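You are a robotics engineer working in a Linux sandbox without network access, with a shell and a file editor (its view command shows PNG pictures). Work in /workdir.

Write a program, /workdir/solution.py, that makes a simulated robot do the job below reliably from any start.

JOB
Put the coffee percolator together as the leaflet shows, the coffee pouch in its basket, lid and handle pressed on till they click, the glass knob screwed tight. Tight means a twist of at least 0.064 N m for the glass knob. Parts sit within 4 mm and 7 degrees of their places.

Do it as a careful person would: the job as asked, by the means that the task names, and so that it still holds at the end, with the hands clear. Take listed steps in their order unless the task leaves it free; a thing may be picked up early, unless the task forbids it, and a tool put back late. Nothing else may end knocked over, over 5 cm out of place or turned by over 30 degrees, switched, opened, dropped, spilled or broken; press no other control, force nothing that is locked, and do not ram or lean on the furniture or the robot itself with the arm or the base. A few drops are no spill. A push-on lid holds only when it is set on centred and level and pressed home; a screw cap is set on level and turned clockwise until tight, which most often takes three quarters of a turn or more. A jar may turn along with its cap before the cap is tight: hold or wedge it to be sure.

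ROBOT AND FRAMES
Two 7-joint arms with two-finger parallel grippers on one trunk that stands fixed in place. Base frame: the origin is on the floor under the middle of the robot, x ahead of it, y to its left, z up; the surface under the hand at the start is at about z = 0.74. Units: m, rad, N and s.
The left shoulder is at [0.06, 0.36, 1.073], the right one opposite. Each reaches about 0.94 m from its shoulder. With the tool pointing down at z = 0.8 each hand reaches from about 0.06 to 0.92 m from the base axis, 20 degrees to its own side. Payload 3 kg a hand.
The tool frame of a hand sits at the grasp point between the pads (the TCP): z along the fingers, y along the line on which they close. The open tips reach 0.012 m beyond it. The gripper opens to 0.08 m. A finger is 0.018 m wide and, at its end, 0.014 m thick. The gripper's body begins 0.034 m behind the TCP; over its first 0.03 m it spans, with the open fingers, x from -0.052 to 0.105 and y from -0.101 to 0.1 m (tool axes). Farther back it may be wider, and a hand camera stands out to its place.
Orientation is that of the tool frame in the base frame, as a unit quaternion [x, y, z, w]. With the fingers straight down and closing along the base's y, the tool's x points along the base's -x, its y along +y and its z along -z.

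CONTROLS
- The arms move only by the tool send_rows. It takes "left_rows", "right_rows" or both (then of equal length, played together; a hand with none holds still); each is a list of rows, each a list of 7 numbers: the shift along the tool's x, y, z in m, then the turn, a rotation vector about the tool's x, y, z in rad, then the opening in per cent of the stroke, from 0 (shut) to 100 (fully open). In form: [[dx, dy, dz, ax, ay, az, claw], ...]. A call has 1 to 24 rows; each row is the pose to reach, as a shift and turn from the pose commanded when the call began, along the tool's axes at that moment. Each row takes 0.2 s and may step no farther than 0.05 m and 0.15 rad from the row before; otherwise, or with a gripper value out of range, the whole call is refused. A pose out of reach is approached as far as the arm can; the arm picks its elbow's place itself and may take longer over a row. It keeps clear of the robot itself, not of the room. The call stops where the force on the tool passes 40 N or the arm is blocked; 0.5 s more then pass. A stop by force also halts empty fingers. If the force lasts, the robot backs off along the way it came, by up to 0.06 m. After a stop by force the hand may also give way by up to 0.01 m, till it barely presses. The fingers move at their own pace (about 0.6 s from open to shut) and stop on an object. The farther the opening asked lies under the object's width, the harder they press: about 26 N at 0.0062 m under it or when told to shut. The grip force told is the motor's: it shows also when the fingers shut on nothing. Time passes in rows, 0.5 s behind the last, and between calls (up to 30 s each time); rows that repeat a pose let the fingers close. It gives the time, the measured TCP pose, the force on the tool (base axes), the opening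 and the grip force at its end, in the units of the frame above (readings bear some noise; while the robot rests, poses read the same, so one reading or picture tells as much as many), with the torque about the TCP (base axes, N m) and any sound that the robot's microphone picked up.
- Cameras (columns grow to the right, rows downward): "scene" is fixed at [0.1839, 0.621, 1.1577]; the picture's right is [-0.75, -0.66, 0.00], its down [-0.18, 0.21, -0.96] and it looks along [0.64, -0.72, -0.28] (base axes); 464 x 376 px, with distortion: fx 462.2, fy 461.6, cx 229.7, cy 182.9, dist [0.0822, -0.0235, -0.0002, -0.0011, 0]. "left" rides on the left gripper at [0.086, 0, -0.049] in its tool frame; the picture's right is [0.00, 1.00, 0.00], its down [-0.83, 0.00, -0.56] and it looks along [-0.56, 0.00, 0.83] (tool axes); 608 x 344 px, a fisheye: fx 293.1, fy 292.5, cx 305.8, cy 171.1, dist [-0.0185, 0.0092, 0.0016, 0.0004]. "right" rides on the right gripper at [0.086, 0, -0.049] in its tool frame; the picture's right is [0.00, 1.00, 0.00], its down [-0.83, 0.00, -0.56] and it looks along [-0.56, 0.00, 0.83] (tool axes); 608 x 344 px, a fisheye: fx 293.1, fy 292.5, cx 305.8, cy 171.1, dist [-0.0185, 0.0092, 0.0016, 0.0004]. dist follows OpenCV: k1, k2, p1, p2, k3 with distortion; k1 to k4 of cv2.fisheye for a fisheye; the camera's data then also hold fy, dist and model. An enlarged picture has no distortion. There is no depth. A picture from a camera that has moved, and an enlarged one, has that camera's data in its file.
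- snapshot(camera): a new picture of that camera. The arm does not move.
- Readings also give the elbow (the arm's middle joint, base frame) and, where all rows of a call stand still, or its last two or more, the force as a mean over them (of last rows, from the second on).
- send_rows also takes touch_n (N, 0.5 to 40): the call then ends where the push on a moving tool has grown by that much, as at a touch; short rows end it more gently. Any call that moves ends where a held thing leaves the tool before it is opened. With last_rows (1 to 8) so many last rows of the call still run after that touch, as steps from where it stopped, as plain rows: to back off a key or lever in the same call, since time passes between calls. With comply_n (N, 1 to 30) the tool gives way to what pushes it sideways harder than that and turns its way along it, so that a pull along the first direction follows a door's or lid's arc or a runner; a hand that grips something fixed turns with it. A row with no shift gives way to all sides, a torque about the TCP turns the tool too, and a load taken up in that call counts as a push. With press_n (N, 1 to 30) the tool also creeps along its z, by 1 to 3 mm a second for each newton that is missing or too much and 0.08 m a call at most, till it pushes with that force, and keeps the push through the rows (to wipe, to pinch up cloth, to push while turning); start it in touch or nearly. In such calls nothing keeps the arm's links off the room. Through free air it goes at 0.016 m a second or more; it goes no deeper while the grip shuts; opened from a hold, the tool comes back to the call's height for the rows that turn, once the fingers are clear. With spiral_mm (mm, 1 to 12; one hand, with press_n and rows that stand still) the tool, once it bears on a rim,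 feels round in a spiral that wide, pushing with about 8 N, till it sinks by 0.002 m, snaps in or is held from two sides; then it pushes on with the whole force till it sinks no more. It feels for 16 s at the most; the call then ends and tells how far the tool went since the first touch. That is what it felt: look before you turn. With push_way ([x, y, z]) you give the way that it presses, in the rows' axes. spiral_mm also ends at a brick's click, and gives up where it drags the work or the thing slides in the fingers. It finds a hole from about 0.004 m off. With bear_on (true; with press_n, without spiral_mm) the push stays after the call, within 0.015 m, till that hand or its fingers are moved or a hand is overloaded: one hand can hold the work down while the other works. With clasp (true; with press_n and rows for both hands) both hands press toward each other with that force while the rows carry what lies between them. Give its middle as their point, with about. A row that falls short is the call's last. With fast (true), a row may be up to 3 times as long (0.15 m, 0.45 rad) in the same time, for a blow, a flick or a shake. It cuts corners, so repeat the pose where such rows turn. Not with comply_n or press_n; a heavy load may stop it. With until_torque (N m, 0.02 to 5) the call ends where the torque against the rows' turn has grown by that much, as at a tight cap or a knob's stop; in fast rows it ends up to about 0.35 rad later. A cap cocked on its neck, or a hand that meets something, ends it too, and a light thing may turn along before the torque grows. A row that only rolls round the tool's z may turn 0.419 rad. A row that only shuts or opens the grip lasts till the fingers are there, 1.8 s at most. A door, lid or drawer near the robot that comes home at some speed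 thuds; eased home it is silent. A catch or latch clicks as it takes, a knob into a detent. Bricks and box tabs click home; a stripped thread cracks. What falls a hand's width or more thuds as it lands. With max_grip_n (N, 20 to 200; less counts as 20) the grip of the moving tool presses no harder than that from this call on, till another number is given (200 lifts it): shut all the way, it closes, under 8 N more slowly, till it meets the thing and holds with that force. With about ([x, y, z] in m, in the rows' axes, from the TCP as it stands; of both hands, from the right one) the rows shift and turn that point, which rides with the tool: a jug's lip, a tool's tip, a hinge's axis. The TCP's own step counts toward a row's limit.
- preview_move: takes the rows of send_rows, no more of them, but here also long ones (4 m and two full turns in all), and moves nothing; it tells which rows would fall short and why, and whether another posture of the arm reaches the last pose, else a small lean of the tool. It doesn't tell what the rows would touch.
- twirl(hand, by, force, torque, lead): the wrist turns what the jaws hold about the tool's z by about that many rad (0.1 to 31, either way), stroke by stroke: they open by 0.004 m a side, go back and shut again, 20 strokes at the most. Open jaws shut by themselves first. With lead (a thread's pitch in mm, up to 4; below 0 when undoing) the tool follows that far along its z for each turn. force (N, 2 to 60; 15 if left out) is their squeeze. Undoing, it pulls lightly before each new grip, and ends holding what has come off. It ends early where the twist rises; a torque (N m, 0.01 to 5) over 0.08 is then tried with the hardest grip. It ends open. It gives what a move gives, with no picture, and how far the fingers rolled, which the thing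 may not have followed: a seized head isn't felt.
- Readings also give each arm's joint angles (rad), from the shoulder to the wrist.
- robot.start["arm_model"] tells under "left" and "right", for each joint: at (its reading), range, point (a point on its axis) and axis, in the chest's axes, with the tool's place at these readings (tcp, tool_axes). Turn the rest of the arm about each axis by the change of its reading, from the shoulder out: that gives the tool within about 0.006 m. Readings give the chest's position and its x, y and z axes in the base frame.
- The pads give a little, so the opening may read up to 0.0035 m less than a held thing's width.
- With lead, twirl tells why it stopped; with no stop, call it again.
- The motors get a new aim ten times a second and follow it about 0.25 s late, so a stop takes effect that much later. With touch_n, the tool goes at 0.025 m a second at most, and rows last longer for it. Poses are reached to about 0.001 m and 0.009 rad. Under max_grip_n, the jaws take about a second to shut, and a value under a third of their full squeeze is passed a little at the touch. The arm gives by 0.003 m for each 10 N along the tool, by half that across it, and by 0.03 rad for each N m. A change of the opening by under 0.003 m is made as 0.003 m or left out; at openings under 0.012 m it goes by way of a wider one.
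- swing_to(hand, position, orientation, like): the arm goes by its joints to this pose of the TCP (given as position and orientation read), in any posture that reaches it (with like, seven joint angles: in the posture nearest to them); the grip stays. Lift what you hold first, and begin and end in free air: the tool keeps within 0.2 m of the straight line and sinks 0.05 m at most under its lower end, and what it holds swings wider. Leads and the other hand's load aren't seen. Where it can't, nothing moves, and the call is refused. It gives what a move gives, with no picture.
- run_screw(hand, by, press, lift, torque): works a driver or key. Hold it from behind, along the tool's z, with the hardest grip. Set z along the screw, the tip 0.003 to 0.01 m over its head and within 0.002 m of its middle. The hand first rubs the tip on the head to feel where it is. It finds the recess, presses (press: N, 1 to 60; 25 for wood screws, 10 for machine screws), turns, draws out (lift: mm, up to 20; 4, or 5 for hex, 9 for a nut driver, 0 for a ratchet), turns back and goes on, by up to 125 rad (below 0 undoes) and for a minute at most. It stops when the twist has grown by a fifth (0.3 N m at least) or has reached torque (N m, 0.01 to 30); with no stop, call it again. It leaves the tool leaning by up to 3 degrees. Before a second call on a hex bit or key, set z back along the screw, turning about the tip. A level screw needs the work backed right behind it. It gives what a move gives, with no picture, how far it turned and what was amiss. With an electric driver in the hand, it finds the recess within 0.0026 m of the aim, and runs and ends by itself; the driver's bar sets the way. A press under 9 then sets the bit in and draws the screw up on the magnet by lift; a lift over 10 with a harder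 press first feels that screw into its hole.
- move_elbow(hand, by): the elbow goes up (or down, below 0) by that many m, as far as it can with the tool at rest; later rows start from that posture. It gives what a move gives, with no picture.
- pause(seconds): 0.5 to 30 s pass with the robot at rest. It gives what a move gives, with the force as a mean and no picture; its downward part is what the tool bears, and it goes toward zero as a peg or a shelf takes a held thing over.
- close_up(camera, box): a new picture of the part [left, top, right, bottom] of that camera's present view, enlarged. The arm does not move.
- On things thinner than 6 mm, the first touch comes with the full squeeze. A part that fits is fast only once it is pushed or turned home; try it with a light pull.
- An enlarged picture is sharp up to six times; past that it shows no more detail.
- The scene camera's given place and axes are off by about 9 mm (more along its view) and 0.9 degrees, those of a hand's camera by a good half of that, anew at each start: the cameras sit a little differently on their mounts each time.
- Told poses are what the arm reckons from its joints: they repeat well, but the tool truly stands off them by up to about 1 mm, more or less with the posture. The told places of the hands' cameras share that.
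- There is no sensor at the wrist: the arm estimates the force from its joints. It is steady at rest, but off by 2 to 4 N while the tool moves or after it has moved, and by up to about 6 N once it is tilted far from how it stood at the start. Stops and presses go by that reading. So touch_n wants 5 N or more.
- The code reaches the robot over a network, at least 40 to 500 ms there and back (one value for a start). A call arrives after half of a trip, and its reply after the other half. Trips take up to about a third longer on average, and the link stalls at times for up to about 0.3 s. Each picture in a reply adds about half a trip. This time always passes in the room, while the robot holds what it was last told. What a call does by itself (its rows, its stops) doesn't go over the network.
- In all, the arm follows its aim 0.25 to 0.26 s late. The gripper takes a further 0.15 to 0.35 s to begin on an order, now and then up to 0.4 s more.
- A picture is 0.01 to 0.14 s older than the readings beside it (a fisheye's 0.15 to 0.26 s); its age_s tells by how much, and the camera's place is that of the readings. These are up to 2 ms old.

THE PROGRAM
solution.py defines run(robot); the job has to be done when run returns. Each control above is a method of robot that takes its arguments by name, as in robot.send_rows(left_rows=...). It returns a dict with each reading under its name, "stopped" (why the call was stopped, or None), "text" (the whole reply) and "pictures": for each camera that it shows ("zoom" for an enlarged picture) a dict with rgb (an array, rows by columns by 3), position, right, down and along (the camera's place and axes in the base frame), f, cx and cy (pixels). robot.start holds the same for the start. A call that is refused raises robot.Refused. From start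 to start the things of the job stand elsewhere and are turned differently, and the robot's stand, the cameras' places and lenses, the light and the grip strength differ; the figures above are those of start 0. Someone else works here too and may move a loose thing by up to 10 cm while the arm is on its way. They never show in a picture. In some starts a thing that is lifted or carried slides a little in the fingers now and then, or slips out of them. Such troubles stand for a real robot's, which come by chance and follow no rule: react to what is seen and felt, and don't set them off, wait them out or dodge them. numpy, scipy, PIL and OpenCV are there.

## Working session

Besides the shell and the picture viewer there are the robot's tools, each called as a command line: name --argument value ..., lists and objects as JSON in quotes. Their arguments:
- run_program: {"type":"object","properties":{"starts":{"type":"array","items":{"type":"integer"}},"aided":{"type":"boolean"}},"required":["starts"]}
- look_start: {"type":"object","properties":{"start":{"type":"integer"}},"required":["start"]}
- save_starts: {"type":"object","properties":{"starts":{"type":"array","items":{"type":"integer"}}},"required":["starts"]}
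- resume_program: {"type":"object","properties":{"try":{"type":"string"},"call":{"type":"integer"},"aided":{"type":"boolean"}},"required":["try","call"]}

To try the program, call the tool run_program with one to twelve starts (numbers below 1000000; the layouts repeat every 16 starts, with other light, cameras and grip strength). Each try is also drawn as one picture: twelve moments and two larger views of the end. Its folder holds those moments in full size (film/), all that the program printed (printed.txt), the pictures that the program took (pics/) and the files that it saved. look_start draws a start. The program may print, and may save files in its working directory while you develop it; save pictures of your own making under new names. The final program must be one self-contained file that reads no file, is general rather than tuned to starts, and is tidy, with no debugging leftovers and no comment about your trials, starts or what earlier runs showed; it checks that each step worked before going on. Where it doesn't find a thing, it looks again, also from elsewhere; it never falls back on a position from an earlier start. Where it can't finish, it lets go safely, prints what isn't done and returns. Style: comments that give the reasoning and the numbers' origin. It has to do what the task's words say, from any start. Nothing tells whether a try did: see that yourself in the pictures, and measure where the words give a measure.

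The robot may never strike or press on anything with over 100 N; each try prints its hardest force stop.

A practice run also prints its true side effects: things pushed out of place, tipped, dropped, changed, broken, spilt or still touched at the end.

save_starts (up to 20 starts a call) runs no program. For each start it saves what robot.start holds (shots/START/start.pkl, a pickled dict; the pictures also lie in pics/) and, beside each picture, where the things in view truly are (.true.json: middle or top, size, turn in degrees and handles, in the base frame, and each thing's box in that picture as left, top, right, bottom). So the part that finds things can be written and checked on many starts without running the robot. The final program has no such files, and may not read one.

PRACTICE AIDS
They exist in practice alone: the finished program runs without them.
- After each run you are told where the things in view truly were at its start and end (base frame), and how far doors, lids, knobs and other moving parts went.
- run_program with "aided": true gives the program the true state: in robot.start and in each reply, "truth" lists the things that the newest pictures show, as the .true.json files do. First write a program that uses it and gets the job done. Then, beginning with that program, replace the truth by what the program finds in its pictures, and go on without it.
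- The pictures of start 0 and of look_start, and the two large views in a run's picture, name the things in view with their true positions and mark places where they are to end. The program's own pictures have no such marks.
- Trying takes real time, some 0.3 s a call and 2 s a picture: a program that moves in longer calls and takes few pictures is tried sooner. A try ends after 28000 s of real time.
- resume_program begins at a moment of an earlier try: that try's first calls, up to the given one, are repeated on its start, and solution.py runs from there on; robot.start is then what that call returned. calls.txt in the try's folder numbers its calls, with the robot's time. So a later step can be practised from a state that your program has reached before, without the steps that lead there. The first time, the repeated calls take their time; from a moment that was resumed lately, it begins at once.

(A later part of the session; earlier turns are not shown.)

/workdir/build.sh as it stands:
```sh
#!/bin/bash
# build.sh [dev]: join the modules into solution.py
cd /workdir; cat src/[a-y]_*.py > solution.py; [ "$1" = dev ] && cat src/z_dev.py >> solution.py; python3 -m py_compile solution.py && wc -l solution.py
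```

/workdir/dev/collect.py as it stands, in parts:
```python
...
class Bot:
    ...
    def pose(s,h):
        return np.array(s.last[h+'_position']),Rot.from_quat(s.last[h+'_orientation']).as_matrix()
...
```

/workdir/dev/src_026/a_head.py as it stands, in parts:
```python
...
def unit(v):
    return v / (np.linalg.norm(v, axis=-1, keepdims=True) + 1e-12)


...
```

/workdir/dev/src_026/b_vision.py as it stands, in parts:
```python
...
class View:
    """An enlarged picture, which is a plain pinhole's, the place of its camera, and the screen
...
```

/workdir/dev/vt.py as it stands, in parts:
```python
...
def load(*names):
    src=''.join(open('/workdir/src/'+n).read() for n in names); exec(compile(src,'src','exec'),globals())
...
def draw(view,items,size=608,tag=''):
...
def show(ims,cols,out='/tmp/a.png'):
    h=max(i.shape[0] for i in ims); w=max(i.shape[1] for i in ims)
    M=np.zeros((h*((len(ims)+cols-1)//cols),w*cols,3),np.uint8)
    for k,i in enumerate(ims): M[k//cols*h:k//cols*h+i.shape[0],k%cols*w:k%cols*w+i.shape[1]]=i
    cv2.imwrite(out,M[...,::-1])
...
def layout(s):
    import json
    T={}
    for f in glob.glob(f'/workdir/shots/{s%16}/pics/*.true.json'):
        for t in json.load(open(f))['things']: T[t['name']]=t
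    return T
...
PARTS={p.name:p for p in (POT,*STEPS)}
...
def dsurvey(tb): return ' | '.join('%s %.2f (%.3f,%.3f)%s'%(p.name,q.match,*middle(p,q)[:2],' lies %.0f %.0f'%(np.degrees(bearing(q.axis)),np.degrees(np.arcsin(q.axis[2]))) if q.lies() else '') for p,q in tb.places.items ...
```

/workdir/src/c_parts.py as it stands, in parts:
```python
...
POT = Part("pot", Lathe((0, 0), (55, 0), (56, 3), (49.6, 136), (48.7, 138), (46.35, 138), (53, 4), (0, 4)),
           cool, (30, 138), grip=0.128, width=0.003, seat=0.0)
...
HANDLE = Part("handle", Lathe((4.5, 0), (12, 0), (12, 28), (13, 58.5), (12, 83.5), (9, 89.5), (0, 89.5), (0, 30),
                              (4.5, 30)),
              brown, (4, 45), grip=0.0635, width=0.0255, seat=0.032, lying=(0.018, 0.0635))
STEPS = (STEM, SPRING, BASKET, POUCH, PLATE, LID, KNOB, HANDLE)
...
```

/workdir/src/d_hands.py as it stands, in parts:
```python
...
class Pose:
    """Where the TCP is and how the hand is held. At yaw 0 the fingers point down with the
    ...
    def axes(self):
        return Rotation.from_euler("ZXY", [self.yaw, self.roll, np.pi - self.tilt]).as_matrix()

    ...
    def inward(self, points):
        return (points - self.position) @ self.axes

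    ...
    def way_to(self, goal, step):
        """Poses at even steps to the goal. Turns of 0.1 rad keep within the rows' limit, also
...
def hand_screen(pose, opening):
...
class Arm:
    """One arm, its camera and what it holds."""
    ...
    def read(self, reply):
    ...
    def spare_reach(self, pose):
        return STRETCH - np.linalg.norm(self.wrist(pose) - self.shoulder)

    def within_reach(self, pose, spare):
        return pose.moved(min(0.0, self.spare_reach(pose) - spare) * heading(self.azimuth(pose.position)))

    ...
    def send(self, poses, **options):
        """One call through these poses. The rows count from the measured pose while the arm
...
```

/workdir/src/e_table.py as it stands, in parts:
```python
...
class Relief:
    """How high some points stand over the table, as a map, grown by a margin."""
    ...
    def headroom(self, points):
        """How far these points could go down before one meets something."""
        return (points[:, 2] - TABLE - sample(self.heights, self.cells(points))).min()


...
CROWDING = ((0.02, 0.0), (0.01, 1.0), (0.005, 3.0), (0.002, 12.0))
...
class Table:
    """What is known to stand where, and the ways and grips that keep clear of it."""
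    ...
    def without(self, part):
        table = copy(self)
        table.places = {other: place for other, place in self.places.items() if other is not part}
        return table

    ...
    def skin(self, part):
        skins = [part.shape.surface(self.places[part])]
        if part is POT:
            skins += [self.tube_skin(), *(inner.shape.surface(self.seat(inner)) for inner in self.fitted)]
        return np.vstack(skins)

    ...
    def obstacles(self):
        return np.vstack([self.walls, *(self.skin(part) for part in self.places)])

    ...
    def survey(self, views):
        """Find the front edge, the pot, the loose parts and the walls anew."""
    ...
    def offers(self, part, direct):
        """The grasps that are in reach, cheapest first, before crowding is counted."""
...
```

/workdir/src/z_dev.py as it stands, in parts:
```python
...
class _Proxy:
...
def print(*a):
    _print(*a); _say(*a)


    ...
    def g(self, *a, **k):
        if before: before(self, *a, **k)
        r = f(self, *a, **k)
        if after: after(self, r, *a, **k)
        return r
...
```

```bash
cd /workdir && cat dev/vt.py; cat dev/svtest.py; cat dev/mkres.py; cat dev/plansim.py; cat /tmp/s2.py
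```

```text
import sys,pickle,glob,time,re
import numpy as np,cv2
np.set_printoptions(precision=4,suppress=True,linewidth=170)
def load(*names):
    src=''.join(open('/workdir/src/'+n).read() for n in names); exec(compile(src,'src','exec'),globals())
import os
load(*sorted(f for f in os.listdir('/workdir/src') if re.match(r'[a-y]_.*\.py$',f)))
def draw(view,items,size=608,tag=''):
    k=size/view.picture['rgb'].shape[1]
    im=cv2.resize(view.picture['rgb'],None,fx=k,fy=k,interpolation=cv2.INTER_CUBIC if k>1 else cv2.INTER_AREA)
    for shape,place,*scr in items:
        P,W=visible_edges(view,shape,place,7*view.pixel_size(place.foot)/k,scr[0] if scr else ())
        if not len(P): continue
        f,n,s=view.nearest_edges(P,W,1.8)
        for u,ss in zip(view.pixels(P),s):
            cv2.circle(im,tuple(np.round(((u+.5)*k-.5)*16).astype(int).tolist()),10,(0,255,0) if ss>.25 else (255,0,0),-1,cv2.LINE_AA,4)
    cv2.putText(im,tag,(4,16),0,0.5,(255,255,0)); return im
def show(ims,cols,out='/tmp/a.png'):
    h=max(i.shape[0] for i in ims); w=max(i.shape[1] for i in ims)
    M=np.zeros((h*((len(ims)+cols-1)//cols),w*cols,3),np.uint8)
    for k,i in enumerate(ims): M[k//cols*h:k//cols*h+i.shape[0],k%cols*w:k%cols*w+i.shape[1]]=i
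    cv2.imwrite(out,M[...,::-1])
def truth(e,k):
    return [t for t in e['r']['truth'] if t['name'].endswith(k) and 'burner' not in t['name']][0]
def log(run): return pickle.load(open(glob.glob('/workdir/runs/'+run)[0]+'/log.pkl','rb'))
class FakeRobot:
    start=pickle.load(open('/workdir/shots/0/start.pkl','rb'))
def mkview(e,mount=np.zeros(6)):
    a=Arm(FakeRobot,e['cam']); a.read(e['r']); return View(e['pic'],mount,hand_screen(a.pose,a.width))
def layout(s):
    import json
    T={}
    for f in glob.glob(f'/workdir/shots/{s%16}/pics/*.true.json'):
        for t in json.load(open(f))['things']: T[t['name']]=t
    return T
def tplace(part,T):
    t=[t for n,t in T.items() if n.endswith(part.name) and 'burner' not in n][0]; c=np.array(t['centre']); a=np.radians(t['yaw'])
    if part is HANDLE: return Place(c+heading(a)*.0455,-heading(a))
    if part is POT: return Place(at_height(c+.002*heading(a),TABLE),UP,a)
    return Place(at_height(c,TABLE),UP)
import json
def entries(pat):
    for d in sorted(glob.glob('/workdir/runs/'+pat)):
        if not os.path.exists(d+'/log.pkl'): continue
        for e in pickle.load(open(d+'/log.pkl','rb')): e['dir']=d; yield e
def eview(e):
    k=sum(1 for l in open(e['dir']+'/calls.txt') if 'close_up' in l and int(l.split()[0])<=e['call'])
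    f=sorted(glob.glob(e['dir']+'/pics/*_zoom.png'),key=lambda f:int(f.split('/')[-1].split('_')[0]))[k-1][:-4]; j=json.load(open(f+'.json'))
    pic={k:np.array(j[k]) for k in('position','right','down','along','f','cx','cy')}; pic['rgb']=cv2.imread(f+'.png')[...,::-1].copy()
    p,a,w,m,_,_=e['arms'][e['arm']]; return View(pic,m,hand_screen(Pose(p,*a),w))
def epose(e):
    p,a,*_=e['arms'][e['arm']]; return Pose(p,*a)
PARTS={p.name:p for p in (POT,*STEPS)}
def wides(d):
    """all survey views of a run folder: (call, View)"""
    d=glob.glob('/workdir/runs/'+d)[0]; txt=open(d+('/dev.txt' if os.path.exists(d+'/dev.txt') else '/printed.txt')).read(); M={}
    for m in re.finditer(r'\[(\d+) \d+s\] calibrated (\w+) \[([^\]]*)\]',txt): M[m.group(2)]=(int(m.group(1)),np.array(m.group(3).split(),float)/1e3)
    calls=[int(l.split()[0]) for l in open(d+'/calls.txt') if 'close_up' in l]
    F=sorted(glob.glob(d+'/pics/*_zoom.png'),key=lambda f:int(f.split('/')[-1].split('_')[0])); out=[]
    for c,f in zip(calls,F):
        j=json.load(open(f[:-4]+'.json'))
        if j['position'][2]<1.10 or abs(j['right'][1])<.99 or j['f']>600: continue
        pic={k:np.array(j[k]) for k in('position','right','down','along','f','cx','cy')}; pic['rgb']=cv2.imread(f)[...,::-1].copy()
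        R=np.array([pic[k] for k in('right','down','along')]).T@CAMERA_AXES; y,r,p=Rotation.from_matrix(R).as_euler('ZXY')
        pose=Pose(pic['position']-R@CAMERA,y,wrap(np.pi-p),r); h='left' if pic['position'][1]>-.06 else 'right'
        out.append((c,View(pic,M[h][1] if h in M and c>M[h][0] else np.zeros(6),hand_screen(pose,.03))))
    return out
def dsurvey(tb): return ' | '.join('%s %.2f (%.3f,%.3f)%s'%(p.name,q.match,*middle(p,q)[:2],' lies %.0f %.0f'%(np.degrees(bearing(q.axis)),np.degrees(np.arcsin(q.axis[2]))) if q.lies() else '') for p,q in tb.places.items())
"""svtest.py [k n]: run the survey on the saved view sets and compare with the truth"""
exec(open('/workdir/dev/vt.py').read())
k,n=(int(sys.argv[1]),int(sys.argv[2])) if len(sys.argv)>2 else (0,1)
S=pickle.load(open('/workdir/dev/sv.pkl','rb')); cache={}; cnt={}
for o in S:
    cnt[o['run']]=cnt.get(o['run'],0)+1; o['n']=cnt[o['run']]
S=[o for o in S if o['n']<=5]
runs=sorted({o['run'] for o in S})[k::n]
for run in runs:
    W=dict(wides(run))
    for o in S:
        if o['run']!=run: continue
        tb=Table([Arm(FakeRobot,h) for h in("left","right")]); tb.fitted=[PARTS[x] for x in o['fitted']]; t0=time.time()
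        tb.survey([W[c] for c in o['calls']]); out=[]
        for name,trs in o['truth'].items():
            p=PARTS[name]
            if p not in tb.places: out.append(name+' MISSING'); continue
            q=tb.places[p]; e=min(gap(middle(p,q),t) for t in trs)*1e3
            out.append('%s %.2f%s'%(name[:3],q.match,' !!!(%.3f,%.3f)%s'%(*middle(p,q)[:2],'L'*bool(q.lies())) if e>16 else ''))
        print(run[:3]+run[9:],o['call'],'%.0fs'%(time.time()-t0),' | '.join(out),flush=True)
"""mkres.py RUN CALL [snippet.py]: dev build that takes up a run's state at CALL, then runs the snippet (default: go on)"""
import sys,re,glob,subprocess,pickle
run,call=sys.argv[1],int(sys.argv[2]); snip=open(sys.argv[3]).read() if len(sys.argv)>3 else 'go_on()'
d=glob.glob('/workdir/runs/'+run)[0]; mounts={}; fitted=[]; survey=None
for l in open(d+'/dev.txt'):
    m=re.match(r'\[(\d+) ',l)
    if not m or int(m.group(1))>call: continue
    m=re.search(r'calibrated (\w+) \[([^\]]*)\]',l)
    if m: mounts[m.group(1)]=[float(x)/1e3 for x in m.group(2).split()]
    m=re.search(r'seated (\w+) True',l)
    if m and m.group(1) not in fitted: fitted.append(m.group(1))
E=[e for e in pickle.load(open(d+'/log.pkl','rb')) if e['call']<=call and e['pot'] is not None][-1]
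subprocess.run(['/workdir/build.sh','dev'])
open('/workdir/solution.py','a').write(f'''

def run(robot):
    t0 = _time.time()
    p = _Proxy(robot)
    p.start = dict(p.pause(seconds=0.5)); p.start['pictures'] = {{h: p.snapshot(camera=h)['pictures'][h] for h in ('left', 'right')}}
    job = _S['job'] = Job(p); table = job.table; P = {{q.name: q for q in (POT, *STEPS)}}
    for arm in job.arms:
        arm.mount, arm.calibrated, arm.opening = np.array({mounts}[arm.name]), True, arm.width
        arm.pose = replace(arm.pose, yaw={ {h:float(a[1][0]) for h,a in E['arms'].items()} }[arm.name]); arm.read(p.start)
    table.fitted = [P[n] for n in {fitted}]
    table.places[POT], table.yaw, table.front = Place(np.array({E['pot'].tolist()}), UP), {float(E['yaw'])}, 0.53
    def go_on(count=9):
        for part in [q for q in STEPS if q not in table.fitted][:count]:
            if not job.step(part): print('FAILED', part.name); break
        job.withdraw()
    try:
        exec({snip!r}, {{**globals(), **locals()}})
    except Exception:
        print(_tb.format_exc()[-1500:])
    _pickle.dump(_S['log'], open('log.pkl', 'wb'))
    _say('FINAL', *['%s %s t%s' % (p.name, _true(p)['centre'], _true(p)['tilt']) for p in (POT, *STEPS) if _true(p)])
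''')
print(mounts.keys(),fitted)
"""plansim.py first last [mode]: the planner with perfect sight and moves. mode: plain | worker | slip | random"""
exec(open('/workdir/dev/vt.py').read())
WALLS=pickle.load(open('/workdir/dev/walls.pkl','rb'))
def leaflet(x,y): return np.array([x+.06,y,.99])+grid((.06,.17,0),.006)
def free(world,part,place,margin=.008):
    sk=part.shape.surface(place) if part is not POT else None
    w=copy(world); w.places={**world.places,part:place}; sk=w.skin(part)
    low=sk[sk[:,2]<TABLE+.01]
    return low[:,0].min()>.535 and -.58<place.foot[1]<.37 and Relief(world.without(part).obstacles(),margin).headroom(sk)>-.001
def inreach(part,place,arms,r=.86): return min(gap(middle(part,place),a.shoulder) for a in arms)<r
class SimArm(Arm):
    def follow(s,goals,step=0):
        for g in goals: assert s.spare_reach(g)>0, ('reach',g)
        s.pose=goals[-1]
    def settle(s,g,t): s.pose=g
    def feel(s,z,**k): s.pose=replace(s.pose,position=at_height(s.pose.position,z))
    def set_jaws(s,o,**k): s.opening=o; s.width=o
    def grip(s,part,place,skin,span): s.opening=0; s.note_grip(part,place,skin,span); del s.job.world.places[part]
    def release(s):
        w=s.job.world.after(s,s.pose); s.job.world.places,s.job.world.yaw=w.places,w.yaw; s.job.out.append('->%s(%.2f,%.2f)'%(s.part.name[:3],*middle(s.part,w.places[s.part])[:2])); Arm.release(s)
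    def rest(s): pass
class Sim(Job):
    def __init__(s,seed,mode):
        s.robot=type('R',(),dict(Refused=KeyboardInterrupt)); s.rng=rng=np.random.default_rng(seed); s.out=[]; s.picks=0
        s.arms=s.left,s.right=[SimArm(FakeRobot,h) for h in('left','right')]
        for a in s.arms: a.job=s
        s.table=Table(s.arms); s.world=w=Table(s.arms); w.front=.53; w.fitted=s.table.fitted
        T=layout(seed); w.walls=WALLS.get(seed%16,leaflet(.95,0))
        if mode=='random':
            w.walls=leaflet(rng.uniform(.9,.97),rng.uniform(-.1,.1))
            Y=dict(pot=(-.36,.05),stem=(-.22,.22),spring=(-.17,.28),basket=(0,.31),pouch=(-.02,.34),plate=(-.45,-.07),lid=(-.47,-.25),knob=(-.53,-.1),handle=(-.55,-.03))
            for p in (POT,*STEPS):
                while 1:
                    c=np.array([rng.uniform(.66,.79) if p is POT else rng.uniform(.57,.9),rng.uniform(*Y[p.name]),0]); w.yaw=rng.uniform(-3,3) if p is POT else w.yaw
                    q=resting_places(p,False); q=q[rng.integers(len(q))].moved(c+TABLE*UP)
                    if free(w,p,q,.03) and inreach(p,q,s.arms,.8 if p is POT else .86): w.places[p]=q; break
        else:
            for p in (POT,*STEPS): w.places[p]=at_rest(p,tplace(p,T))
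            w.yaw=tplace(POT,T).match
        allp=(POT,*STEPS)
        s.moves={allp[k] for k in rng.integers(9,size=2)} if mode in('worker','random') else set()
        s.slips={STEPS[k] for k in rng.integers(8,size=2)} if mode in('slip','random') else set()
        s.potmove=STEPS[rng.integers(8)] if mode in ('worker','random') and rng.random()<.3 else None
    def worker(s,part):
        for _ in range(200):
            q=s.world.places[part].moved(s.rng.uniform(.06,.1)*heading(s.rng.uniform(0,7)))
            if free(s.world,part,q) and inreach(part,q,s.arms):
                s.world.places[part]=q; s.out.append('MOVED %s(%.2f,%.2f)'%(part.name[:3],*middle(part,q)[:2])); raise Mishap('moved')
    def search(s,part):
        s.table.places,s.table.yaw,s.table.walls,s.table.front=dict(s.world.places),s.world.yaw,s.world.walls,.53; return True
    def calibrate(s,arm):
        if POT in s.moves: s.moves.discard(POT); s.worker(POT)
        g=gap(arm.shoulder,s.world.places[POT].foot)
        if g>.87: raise Mishap('calib')
        if g>.8: s.out.append('FARCAL%.2f'%g)
        arm.calibrated=True
    def find(s,arm,part):
        if part in s.moves: s.moves.discard(part); s.worker(part)
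        s.table.places[part]=s.world.places[part]; return s.table.places[part]
    def pick(s,part,**k):
        g=Job.pick(s,part,**k); s.picks+=1; s.out.append('%s:%s%s%.0f'%(part.name[:3],g.arm.name[0],'' if g.direct else '*',g.cost)); return g
    def thread(s,arm):
        part=arm.part
        assert arm.works_at(s.world.places[POT]) or part is HANDLE, 'no work'
        if part in s.slips:
            s.slips.discard(part)
            for _ in range(500):
                a=s.rng.random(); c=at_height(a*arm.taken.position+(1-a)*s.world.places[POT].foot,TABLE)+s.rng.normal(0,.025,3)*[1,1,0]
                q=resting_places(part,True); q=q[0 if s.rng.random()<.3 else s.rng.integers(len(q))].moved(c)
                if free(s.world,part,q,.001) and inreach(part,q,s.arms,.88): break
            s.world.places[part]=q; arm.part=None; s.out.append('SLIP %s(%.2f,%.2f)%s'%(part.name[:3],*middle(part,q)[:2],'L%.0f'%np.degrees(bearing(q.axis)) if q.lies() else '')); raise Mishap('slip')
        arm.part=None
    put_lid=put_knob=put_handle=thread
    def screw(s,arm):
        if s.world.room()<.115: s.out.append('SWEPT')
        s.world.yaw=s.table.yaw=HANDLE_YAW
    def is_seated(s,arm,part): return True
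    def fit(s,part):
        if part is s.potmove: s.potmove=None; s.worker(POT)
        Job.fit(s,part)
if __name__=='__main__':
    import builtins
    for seed in range(int(sys.argv[1]),int(sys.argv[2])):
        j=Sim(seed,sys.argv[3] if len(sys.argv)>3 else 'plain'); t0=time.time(); msgs=[]
        print=lambda t: msgs.append(t)
        try: j.run()
        except Exception as e:
            import traceback; msgs.append('CRASH '+traceback.format_exc()[-400:])
        tr=[m for m in msgs[:-1] if m not in('Trouble: moved.','Trouble: slip.')]
        builtins.print(seed,'OK' if 'put together' in msgs[-1] else 'FAIL '+msgs[-1],j.picks,'%.0fs'%(time.time()-t0),*j.out[:45],*sorted(set(tr)),flush=True)
arm=job.right; pot=table.places[POT]
def rep(tag):
    r=p.pause(seconds=1); p.snapshot(camera='scene'); p.snapshot(camera=arm.name)
    print(tag, r[arm.name+'_force'], r[arm.name+'_width'], r[arm.name+'_finger_force'], [(q.name,_true(q)['centre'],_true(q)['tilt']) for q in (POT,LID,table.fitted[-1])])
top=table.fitted[-1]
pose=Pose(table.seat(top).along(top.grip),0.0)
job.go(arm,pose.moved(.05*UP)); arm.set_jaws(.048); arm.settle(pose.moved(.03*UP),.5*MM); arm.feel(pose.position[2]); arm.set_jaws(0,max_grip_n=200); rep('gripped')
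arm.follow([pose.moved(.012*UP)],.004); rep('lifted')
arm.follow([pose.moved(np.array([-.06,0,.012]))],.04); rep('moved x')
arm.follow([pose.moved(np.array([-.06,.1,.012]))],.04); rep('moved y')
arm.follow([pose.moved(np.array([-.06,.1,.05]))],.04); rep('up')
arm.feel(pose.position[2]); rep('down'); arm.set_jaws(.048); arm.rise(.05); rep('free')
```

```bash
cd /workdir && cat >> dev/vt.py <<'E'
def rview(d,note):
    call,pos,ang,w,m=note
    k=sum(1 for l in open(d+'/calls.txt') if 'close_up' in l and int(l.split()[0])<=call)
    f=sorted(glob.glob(d+'/pics/*_zoom.png'),key=lambda f:int(f.split('/')[-1].split('_')[0]))[k-1][:-4]; j=json.load(open(f+'.json'))
    pic={k:np.array(j[k]) for k in('position','right','down','along','f','cx','cy')}; pic['rgb']=cv2.imread(f+'.png')[...,::-1].copy()
    return View(pic,m,hand_screen(Pose(pos,*ang),w))
def rtable(run,call):
    """the table as surveyed at that call"""
    d=glob.glob('/workdir/runs/'+run)[0]; S=[s for s in pickle.load(open(d+'/surveys.pkl','rb')) if s['call']<=call][-1]
    arms=[Arm(FakeRobot,h) for h in('left','right')]
    for a in arms: a.calibrated=True
    tb=Table(arms); tb.fitted=[PARTS[n] for n in S['fitted']]; tb.views=[rview(d,n) for n in S['views']]; tb.truth=S['truth']; tb.survey(tb.views); return tb
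def gdesc(g): return 'None' if g is None else '%s%s %s tilt%.0f roll%.0f yaw%.0f open%.0f cost%.1f'%(g.arm.name,'' if g.direct else '*',g.pose.position,*np.degrees([g.pose.tilt,g.pose.roll,g.pose.yaw]),g.opening*1e3,g.cost)
E
cat > /tmp/t1.py <<'E'
exec(open('/workdir/dev/vt.py').read())
tb=rtable('030_start32',125)
print(dsurvey(tb))
W=tb.walls; print('walls', W.min(0), W.max(0)); near=W[(abs(W[:,1]+.05)<.1)]; print(near.min(0), near.max(0))
tb.places={p:tb.places[p] for p in (POT,HANDLE)}; tb.fitted=list(STEPS[:-1]); tb.yaw=np.radians(-102)
pts=tb.without(HANDLE).obstacles(); rel=[(Relief(pts,m),e) for m,e in CROWDING]
pl=tb.places[HANDLE]; n=0
for o in tb.offers(HANDLE,False):
    sk=o.arm.skin(o.pose,o.opening); ex=next((e for r,e in rel if r.headroom(sk)>0),None)
    if ex is not None:
        z=o.pose.axes[:,2]; c=o.pose.position+z*(0.7535-o.pose.position[2])/z[2]
        print(gdesc(o),'+',ex,'along %.0f'%((c-pl.foot)@pl.axis*1e3),'spare %.0f'%(o.arm.spare_reach(o.pose)*1e3)); n+=1
print(n)
tb2=rtable('030_start32',422); print(dsurvey(tb2)); W=tb2.walls; near=W[(abs(W[:,1]+.05)<.1)]; print(near.min(0), near.max(0))
show([draw(v,[(HANDLE.shape,tb2.places[HANDLE])]) for v in tb2.views[:4]],2)
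E
python3 /tmp/t1.py
```

```text
pot 1.09 (0.682,-0.020) | lid 1.31 (0.757,-0.317) | basket 1.12 (0.864,0.112) | pouch 1.15 (0.847,0.255) | plate 1.13 (0.618,-0.357) | knob 1.41 (0.703,-0.452) | handle 1.19 (0.854,-0.062) lies -92 1 | spring 0.91 (0.676,0.176)
walls [ 0.578 -0.844  0.8  ] [1.1  0.68 1.  ]
[ 0.728 -0.148  0.8  ] [1.1  0.05 1.  ]
right* [ 0.8493 -0.0957  0.7644] tilt18 roll-11 yaw60 open56 cost11.7 + 3.0 along 76 spare 27
right* [ 0.8481 -0.0975  0.765 ] tilt26 roll-11 yaw60 open56 cost11.7 + 3.0 along 76 spare 39
right* [ 0.8469 -0.0995  0.7652] tilt34 roll-11 yaw60 open56 cost12.0 + 3.0 along 76 spare 48
3
pot 0.76 (0.684,-0.017) | handle 1.17 (0.911,-0.038) lies -82 1
[ 0.944 -0.148  1.   ] [1.1  0.05 1.  ]
```

View /tmp/a.png

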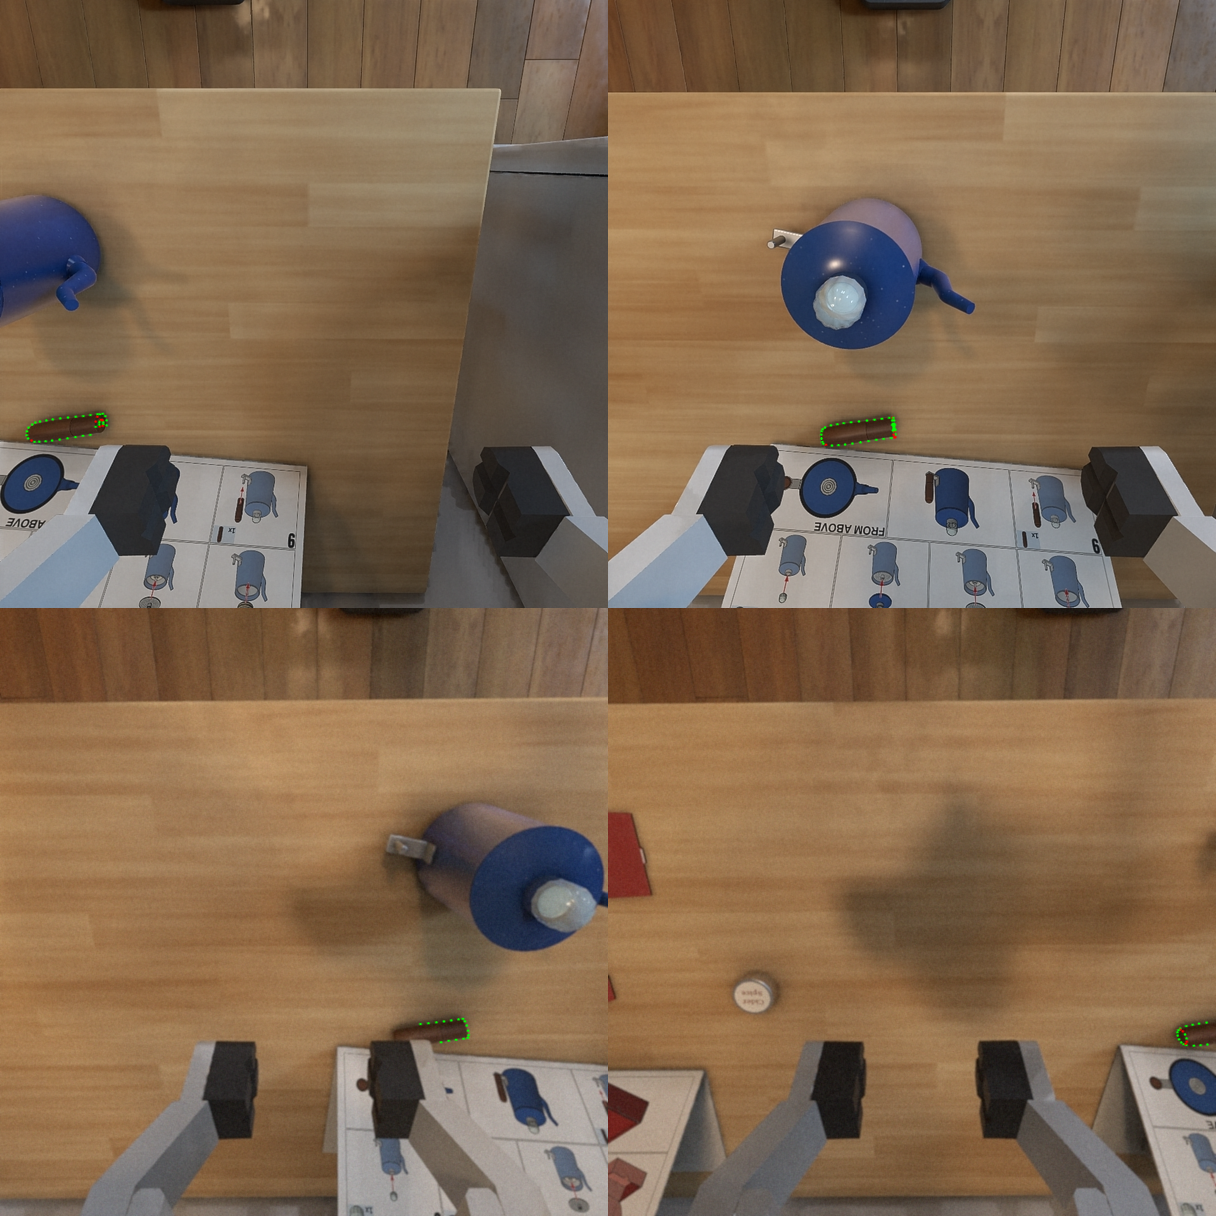

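```bash
cd /workdir; python3 - <<'E'
exec(open('/workdir/dev/vt.py').read())
for s in range(16):
    T=layout(s)
    print(s,[(n,t['centre'],t['size'],t['yaw'],t.get('tilt')) for n,t in T.items() if not any(n.endswith(p) for p in PARTS) or 'burner' in n])
E
```

```text
0 []
1 []
2 []
3 []
4 []
5 []
6 []
7 []
8 []
9 []
10 []
11 []
12 []
13 []
14 []
15 []
```

```bash
cd /workdir && cat > /tmp/t2.py <<'E'
import cv2,numpy as np,glob
ims=[cv2.resize(cv2.imread(f'/workdir/shots/{s}/pics/'+[f for f in __import__('os').listdir(f'/workdir/shots/{s}/pics') if f.endswith('scene.png')][0]),None,fx=.8,fy=.8,interpolation=cv2.INTER_AREA) for s in range(16)]
M=np.vstack([np.hstack(ims[k:k+4]) for k in range(0,16,4)]); cv2.imwrite('/tmp/a.png',M)
E
python3 /tmp/t2.py
```

```text
(no output)
```

View /tmp/a.png

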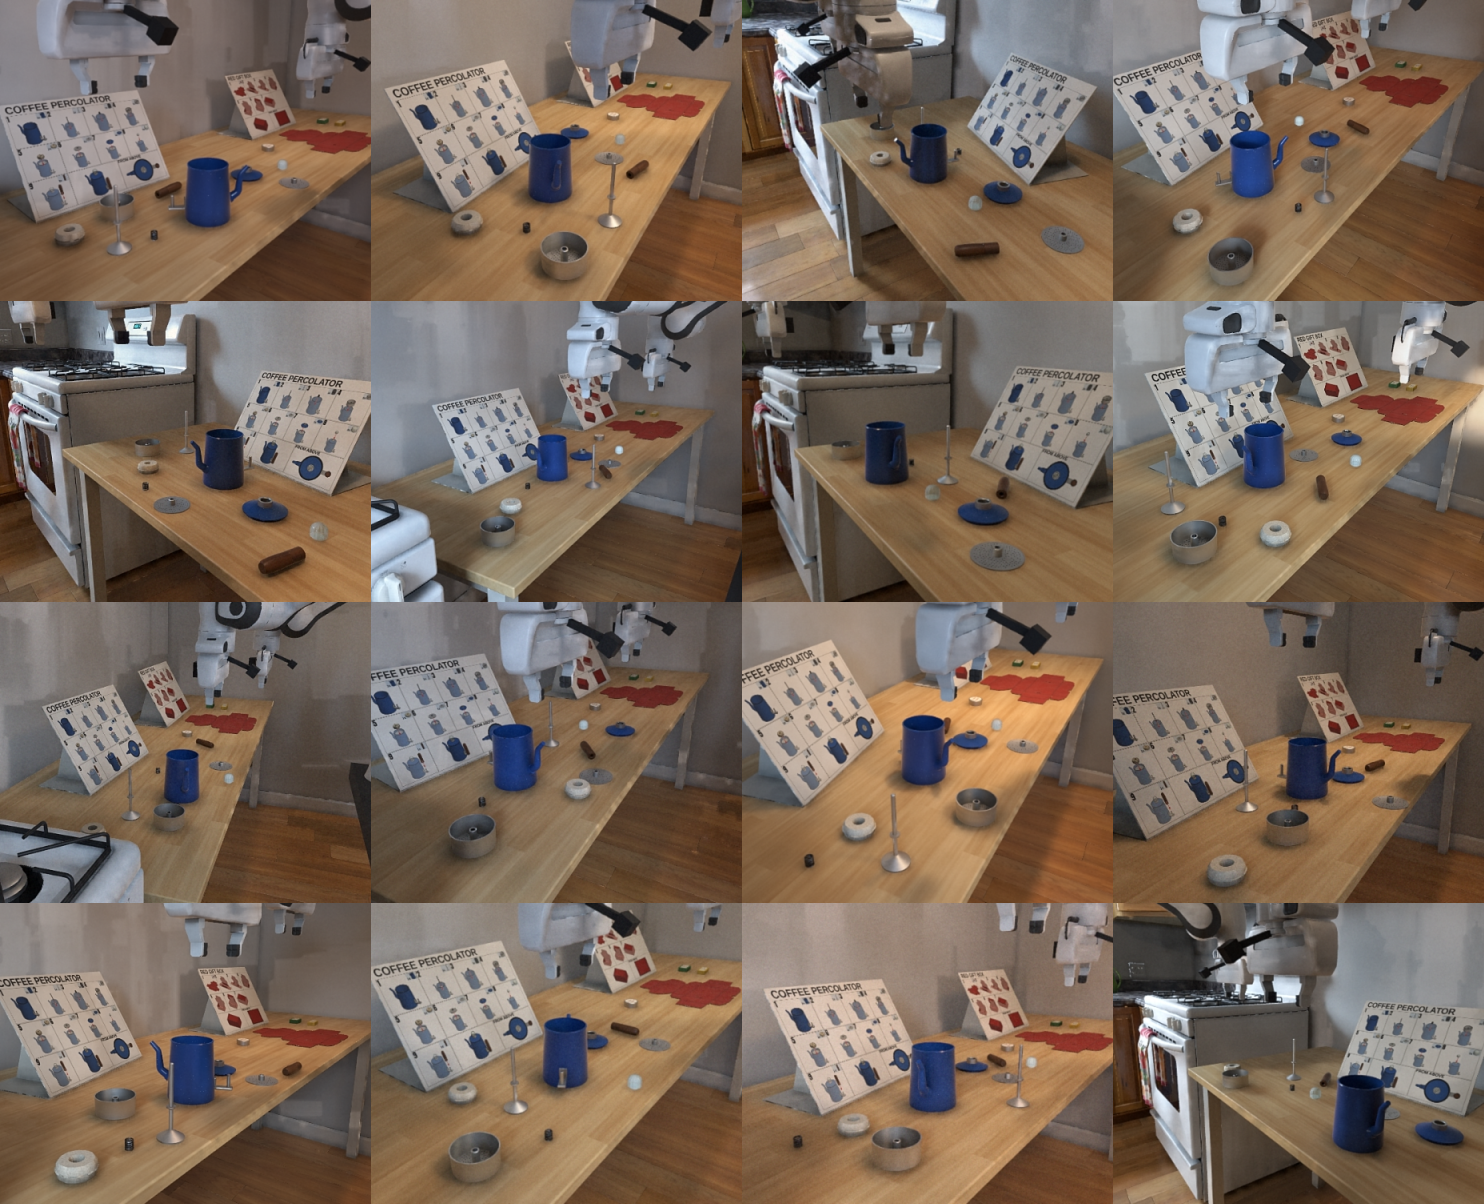

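```bash
cd /workdir && cat > /tmp/t3.py <<'E'
import cv2,numpy as np,glob,json
from scipy.optimize import least_squares
C={0:[(36,221),(168,178),(143,92),None],2:[(967-742,143),(1030-742,184),(1100-742,85),(1011-742,54)],5:[(474-371,491-301),None,(520-371,389-301),(432-371,405-301)],12:[(32,1098-903),(140,1064-903),(112,971-903),None],14:[(821-742,1112-903),None,(897-742,982-903),(767-742,989-903)]}
for s,c in C.items():
    j=json.load(open(glob.glob(f'/workdir/shots/{s}/pics/*scene.json')[0]))
    R=np.array([j['right'],j['down'],j['along']]); p=np.array(j['position'])
    def proj(P):
        l=(P-p)@R.T; u=l[:2]/l[2]; r=u@u; u=u*(1+j['dist'][0]*r+j['dist'][1]*r*r); return u*j['f']+[j['cx'],j['cy']]
    def res(x):
        b=np.array([x[0],x[1],.74]); w=np.array([np.sin(x[2]),-np.cos(x[2]),0]); n=np.array([np.cos(x[2]),np.sin(x[2]),0]); up=np.cos(x[3])*np.array([0,0,1])+np.sin(x[3])*n
        Q=[b,b+w*x[4],b+w*x[4]+up*x[5],b+up*x[5]]
        return np.concatenate([proj(q)-np.array(u)/.8 for q,u in zip(Q,c) if u]+[[(x[4]-.37)*100]])
    r=least_squares(res,[.92,.2,0,.5,.37,.27]); print(s,np.round(r.x,3),'lean',np.degrees(r.x[3]),np.abs(r.fun).max())
E
python3 /tmp/t3.py
```

```text
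0 [ 0.986  0.244 -0.116  0.419  0.405  0.285] lean 24.02659800913016 3.4934302548745464
2 [ 0.924  0.083 -0.08   0.56   0.335  0.311] lean 32.10007162075729 5.061986985052954
5 [ 0.915  0.116 -0.193  0.655  0.384  0.314] lean 37.533766891813535 1.3991270416303825
12 [ 0.985  0.186 -0.017  0.365  0.366  0.295] lean 20.90176935776891 0.41456359115284447
14 [ 0.966  0.117 -0.231  0.763  0.411  0.369] lean 43.71943044018072 4.101064819627121
```

```bash
cd /workdir && cat > /tmp/t4.py <<'E'
exec(open('/workdir/dev/vt.py').read())
sift=cv2.SIFT_create()
for d in sorted(glob.glob('runs/030_*')):
    S=pickle.load(open(d+'/surveys.pkl','rb'))[1]; V=[rview(d,n) for n in S['views']]
    P=[]
    F=[sift.detectAndCompute(cv2.cvtColor(v.picture['rgb'],cv2.COLOR_RGB2GRAY),None) for v in V]
    for i,j in ((0,1),(1,2),(2,3)):
        for m,n in cv2.BFMatcher().knnMatch(F[i][1],F[j][1],k=2):
            if m.distance<.8*n.distance:
                A=np.zeros((3,3)); b=np.zeros(3); rays=[]
                for v,u in ((V[i],F[i][0][m.queryIdx].pt),(V[j],F[j][0][m.trainIdx].pt)):
                    w=unit(np.array([*((np.array(u)-v.centre)/v.focal),1])@v.axes); M=np.eye(3)-np.outer(w,w); A+=M; b+=M@v.eye; rays.append((M,v.eye))
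                x=np.linalg.solve(A+1e-9*np.eye(3),b)
                if max(np.linalg.norm(M@(x-e)) for M,e in rays)<.001 and x[0]>.85 and .75<x[2]<1.02 and -.4<x[1]<.35: P.append(x)
    P=np.array(P)
    if len(P)<6: print(d,len(P)); continue
    r=least_squares(lambda c:(P[:,0]-c[0]-c[1]*P[:,1]-c[2]*(P[:,2]-.74))/.001,[.9,0,.5],loss='cauchy')
    print(d,len(P),(abs(r.fun)<3).sum(),r.x,'lean %.1f'%np.degrees(np.arctan(r.x[2])),P[:,2].max())
E
python3 /tmp/t4.py
```

```text
runs/030_start32 37 26 [0.9497 0.0858 0.5704] lean 29.7 0.8819329985678205
runs/030_start33 74 64 [ 0.908  -0.0326  0.5923] lean 30.6 0.9505723554213606
runs/030_start34 42 22 [0.9615 0.206  0.5759] lean 29.9 0.8699096078743045
runs/030_start35 46 22 [ 0.9596 -0.137   0.5456] lean 28.6 0.8941722612274945
runs/030_start36 35 28 [0.9598 0.0748 0.6212] lean 31.9 0.8796040364875995
runs/030_start37 46 27 [0.9137 0.071  0.591 ] lean 30.6 0.9416263693107668
runs/030_start39 59 46 [0.8944 0.0296 0.5405] lean 28.4 0.9151720637323775
runs/030_start40 41 29 [0.9418 0.0496 0.5863] lean 30.4 0.884646675200883
runs/030_start41 48 24 [0.9613 0.1539 0.6051] lean 31.2 0.903980072383774
runs/030_start43 85 70 [ 0.9287 -0.0816  0.5808] lean 30.1 0.9560341021706051
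runs/030_start45 64 56 [0.9449 0.0233 0.6017] lean 31.0 0.9308552699601359
runs/030_start47 33 29 [ 0.9135 -0.1318  0.5732] lean 29.8 0.8811960209338502
```

```bash
cd /workdir && cat > /tmp/s3.py <<'E'
arm=job.left
def rep(tag,r=None):
    r=r or p.pause(seconds=.5)
    print(tag, r['left_position'], r['left_elbow'], r['left_joint angles'], '| right', r['right_position'], r['right_elbow'], r['right_joint angles'])
rep('now')
print(arm.pose)
goal=arm.within_reach(Pose(np.array([.70,-.04,1.09]),0.,-.25),.02); print(goal)
row=[*arm.pose.inward(goal.position), *Rotation.from_matrix(arm.pose.axes.T@goal.axes).as_rotvec(),100]
print(p.preview_move(left_rows=[[float(x) for x in row]])['text'])
r=arm.send(arm.pose.way_to(goal,.03)); print(r['text'])
r=p.move_elbow(hand='left',by=.2); arm.read(r); print(r['text'])
r=arm.send(arm.pose.way_to(goal,.03)); print(r['text'])
r=p.move_elbow(hand='left',by=.2); arm.read(r); rep('again',r)
r=p.move_elbow(hand='right',by=.2); rep('right',r)
E
python3 dev/mkres.py 030_start32 570 /tmp/s3.py
```

```text
1810 solution.py
dict_keys(['right', 'left']) ['stem', 'spring', 'basket', 'pouch', 'plate', 'lid', 'knob']
```

resume_program --try "030_start32" --call 570 --aided true

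```text
start 32: the program ran to its end; ended at 1229 s after 10 calls; force stops 0; side effects: none; picture: runs/031_start32/film.png
truly, at the start (base frame, m): percolator pot middle [0.68, -0.021, 0.809], turned 46.0 degrees; pump stem middle [0.736, 0.21, 0.811], turned 137.0 degrees; basket spring middle [0.709, 0.136, 0.749], turned 103.0 degrees; coffee basket middle [0.864, 0.112, 0.76], turned -179.0 degrees; coffee pouch middle [0.848, 0.255, 0.753], turned 118.0 degrees; spreader plate middle [0.619, -0.358, 0.748], turned 165.0 degrees; percolator lid middle [0.758, -0.317, 0.756], turned -27.0 degrees; glass knob middle [0.704, -0.452, 0.756], turned 92.0 degrees; wooden handle middle [0.854, -0.064, 0.753], turned 90.0 degrees; burner grate middle [0.735, 0.728, 0.965], turned 0.0 degrees; burner cap middle [0.734, 0.728, 0.954], turned 0.0 degrees
truly, at the end (base frame, m): percolator pot middle [0.685, -0.014, 0.809], turned -102.0 degrees; percolator lid middle [0.684, -0.016, 0.887], turned 100.0 degrees; glass knob middle [0.684, -0.016, 0.913], turned -4.0 degrees; wooden handle middle [0.911, -0.04, 0.753], turned -169.0 degrees
truly, parts that move: red gift box left inner wall turns from 90 (shut) to 0 (open) degrees: -0 at the start, -0 to -0 on the way, -0 at the end; red gift box left wall top turns from 90 (shut) to 0 (open) degrees: -0 at the start, -0 to -0 on the way, -0 at the end; red gift box left outer wall turns from 90 (shut) to 0 (open) degrees: -0 at the start, -0 to -0 on the way, -0 at the end; red gift box left back ear turns from 90 (shut) to 0 (open) degrees: 0 at the start, 0 to 0 on the way, 0 at the end; red gift box left front ear turns from 90 (shut) to 0 (open) degrees: -0 at the start, -0 to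 -0 on the way, -0 at the end; red gift box left lid wing turns from 90 (shut) to 0 (open) degrees: 0 at the start, 0 to 0 on the way, 0 at the end
-0.4, 0.7]
right_torque: [0.06, 0.11, 0.16]
right_width: 0.03
right_finger_force: 0.0
right_joint angles: [-1.08, -0.663, 0.82, 2.529, 0.513, 1.157, -0.602]
right_elbow: [0.042, -0.1989, 1.357]
left joints allow a turn about the tool's z of: [4.538, -1.047]
chest position: [-0.0002, 0.0, 1.0728]
chest axes: [[1.0, 0.0, 0.0], [0.0, 1.0, 0.0], [0.0, 0.0, 1.0]]
clock: 1225.4
left_position: [0.6706, 0.0673, 1.0893]
left_orientation: [-0.002, 0.993, -0.003, -0.121]
left_force: [0.7, 0.2, 0.1]
left_torque: [-0.04, 0.37, 0.2]
left_width: 0.0748
left_finger_force: 0.0
left_joint angles: [2.861, -1.147, -1.583, 1.082, -0.991, 1.909, 0.888]
left_elbow: [0.3598, 0.3599, 1.202]
left hand out of reach, approached as far as the arm can: row 1
right_position: [0.4509, -0.4311, 1.0607]
right_orientation: [-0.001, 1.0, -0.001, -0.001]
right_force: [0.3, -0.4, 0.8]
right_torque: [0.05, 0.11, 0.15]
right_width: 0.03
right_finger_force: 0.0
right_joint angles: [-1.08, -0.663, 0.82, 2.529, 0.513, 1.157, -0.602]
right_elbow: [0.042, -0.1989, 1.357]
chest position: [-0.0002, 0.0, 1.0728]
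chest axes: [[1.0, 0.0, 0.0], [0.0, 1.0, 0.0], [0.0, 0.0, 1.0]]
clock: 1226.4
left_position: [0.6701, 0.067, 1.0892]
left_orientation: [-0.002, 0.993, -0.003, -0.121]
left_force: [0.9, 0.3, 0.2]
left_torque: [-0.06, 0.27, 0.17]
left_width: 0.0748
left_finger_force: 0.0
left_joint angles: [2.861, -1.147, -1.583, 1.084, -0.991, 1.909, 0.89]
left_elbow: [0.36, 0.3611, 1.2019]
left hand out of reach, approached as far as the arm can: row 1 (row 1: joint 1 at its end (1 is at the shoulder); short by 0.026 m and 0.0 rad)
right_position: [0.4509, -0.4311, 1.0607]
right_orientation: [0.0, 1.0, -0.001, -0.001]
right_force: [0.3, -0.4, 0.7]
right_torque: [0.05, 0.12, 0.16]
right_width: 0.03
right_finger_force: 0.0
right_joint angles: [-1.08, -0.663, 0.82, 2.529, 0.513, 1.157, -0.602]
right_elbow: [0.042, -0.1989, 1.357]
left joints allow a turn about the tool's z of: [4.538, -1.047]
chest position: [-0.0002, 0.0, 1.0728]
chest axes: [[1.0, 0.0, 0.0], [0.0, 1.0, 0.0], [0.0, 0.0, 1.0]]
again [0.6701, 0.0669, 1.0892] [0.36, 0.3611, 1.2019] [2.861, -1.147, -1.583, 1.084, -0.991, 1.909, 0.89] | right [0.4509, -0.4311, 1.0607] [0.042, -0.1989, 1.357] [-1.08, -0.663, 0.82, 2.529, 0.513, 1.157, -0.602]
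right [0.67, 0.0667, 1.0893] [0.36, 0.3611, 1.2019] [2.861, -1.147, -1.583, 1.084, -0.991, 1.909, 0.89] | right [0.4507, -0.4316, 1.0607] [0.0078, -0.3038, 1.391] [-0.497, -0.469, 0.3, 2.553, 0.154, 1.045, -0.307]
```

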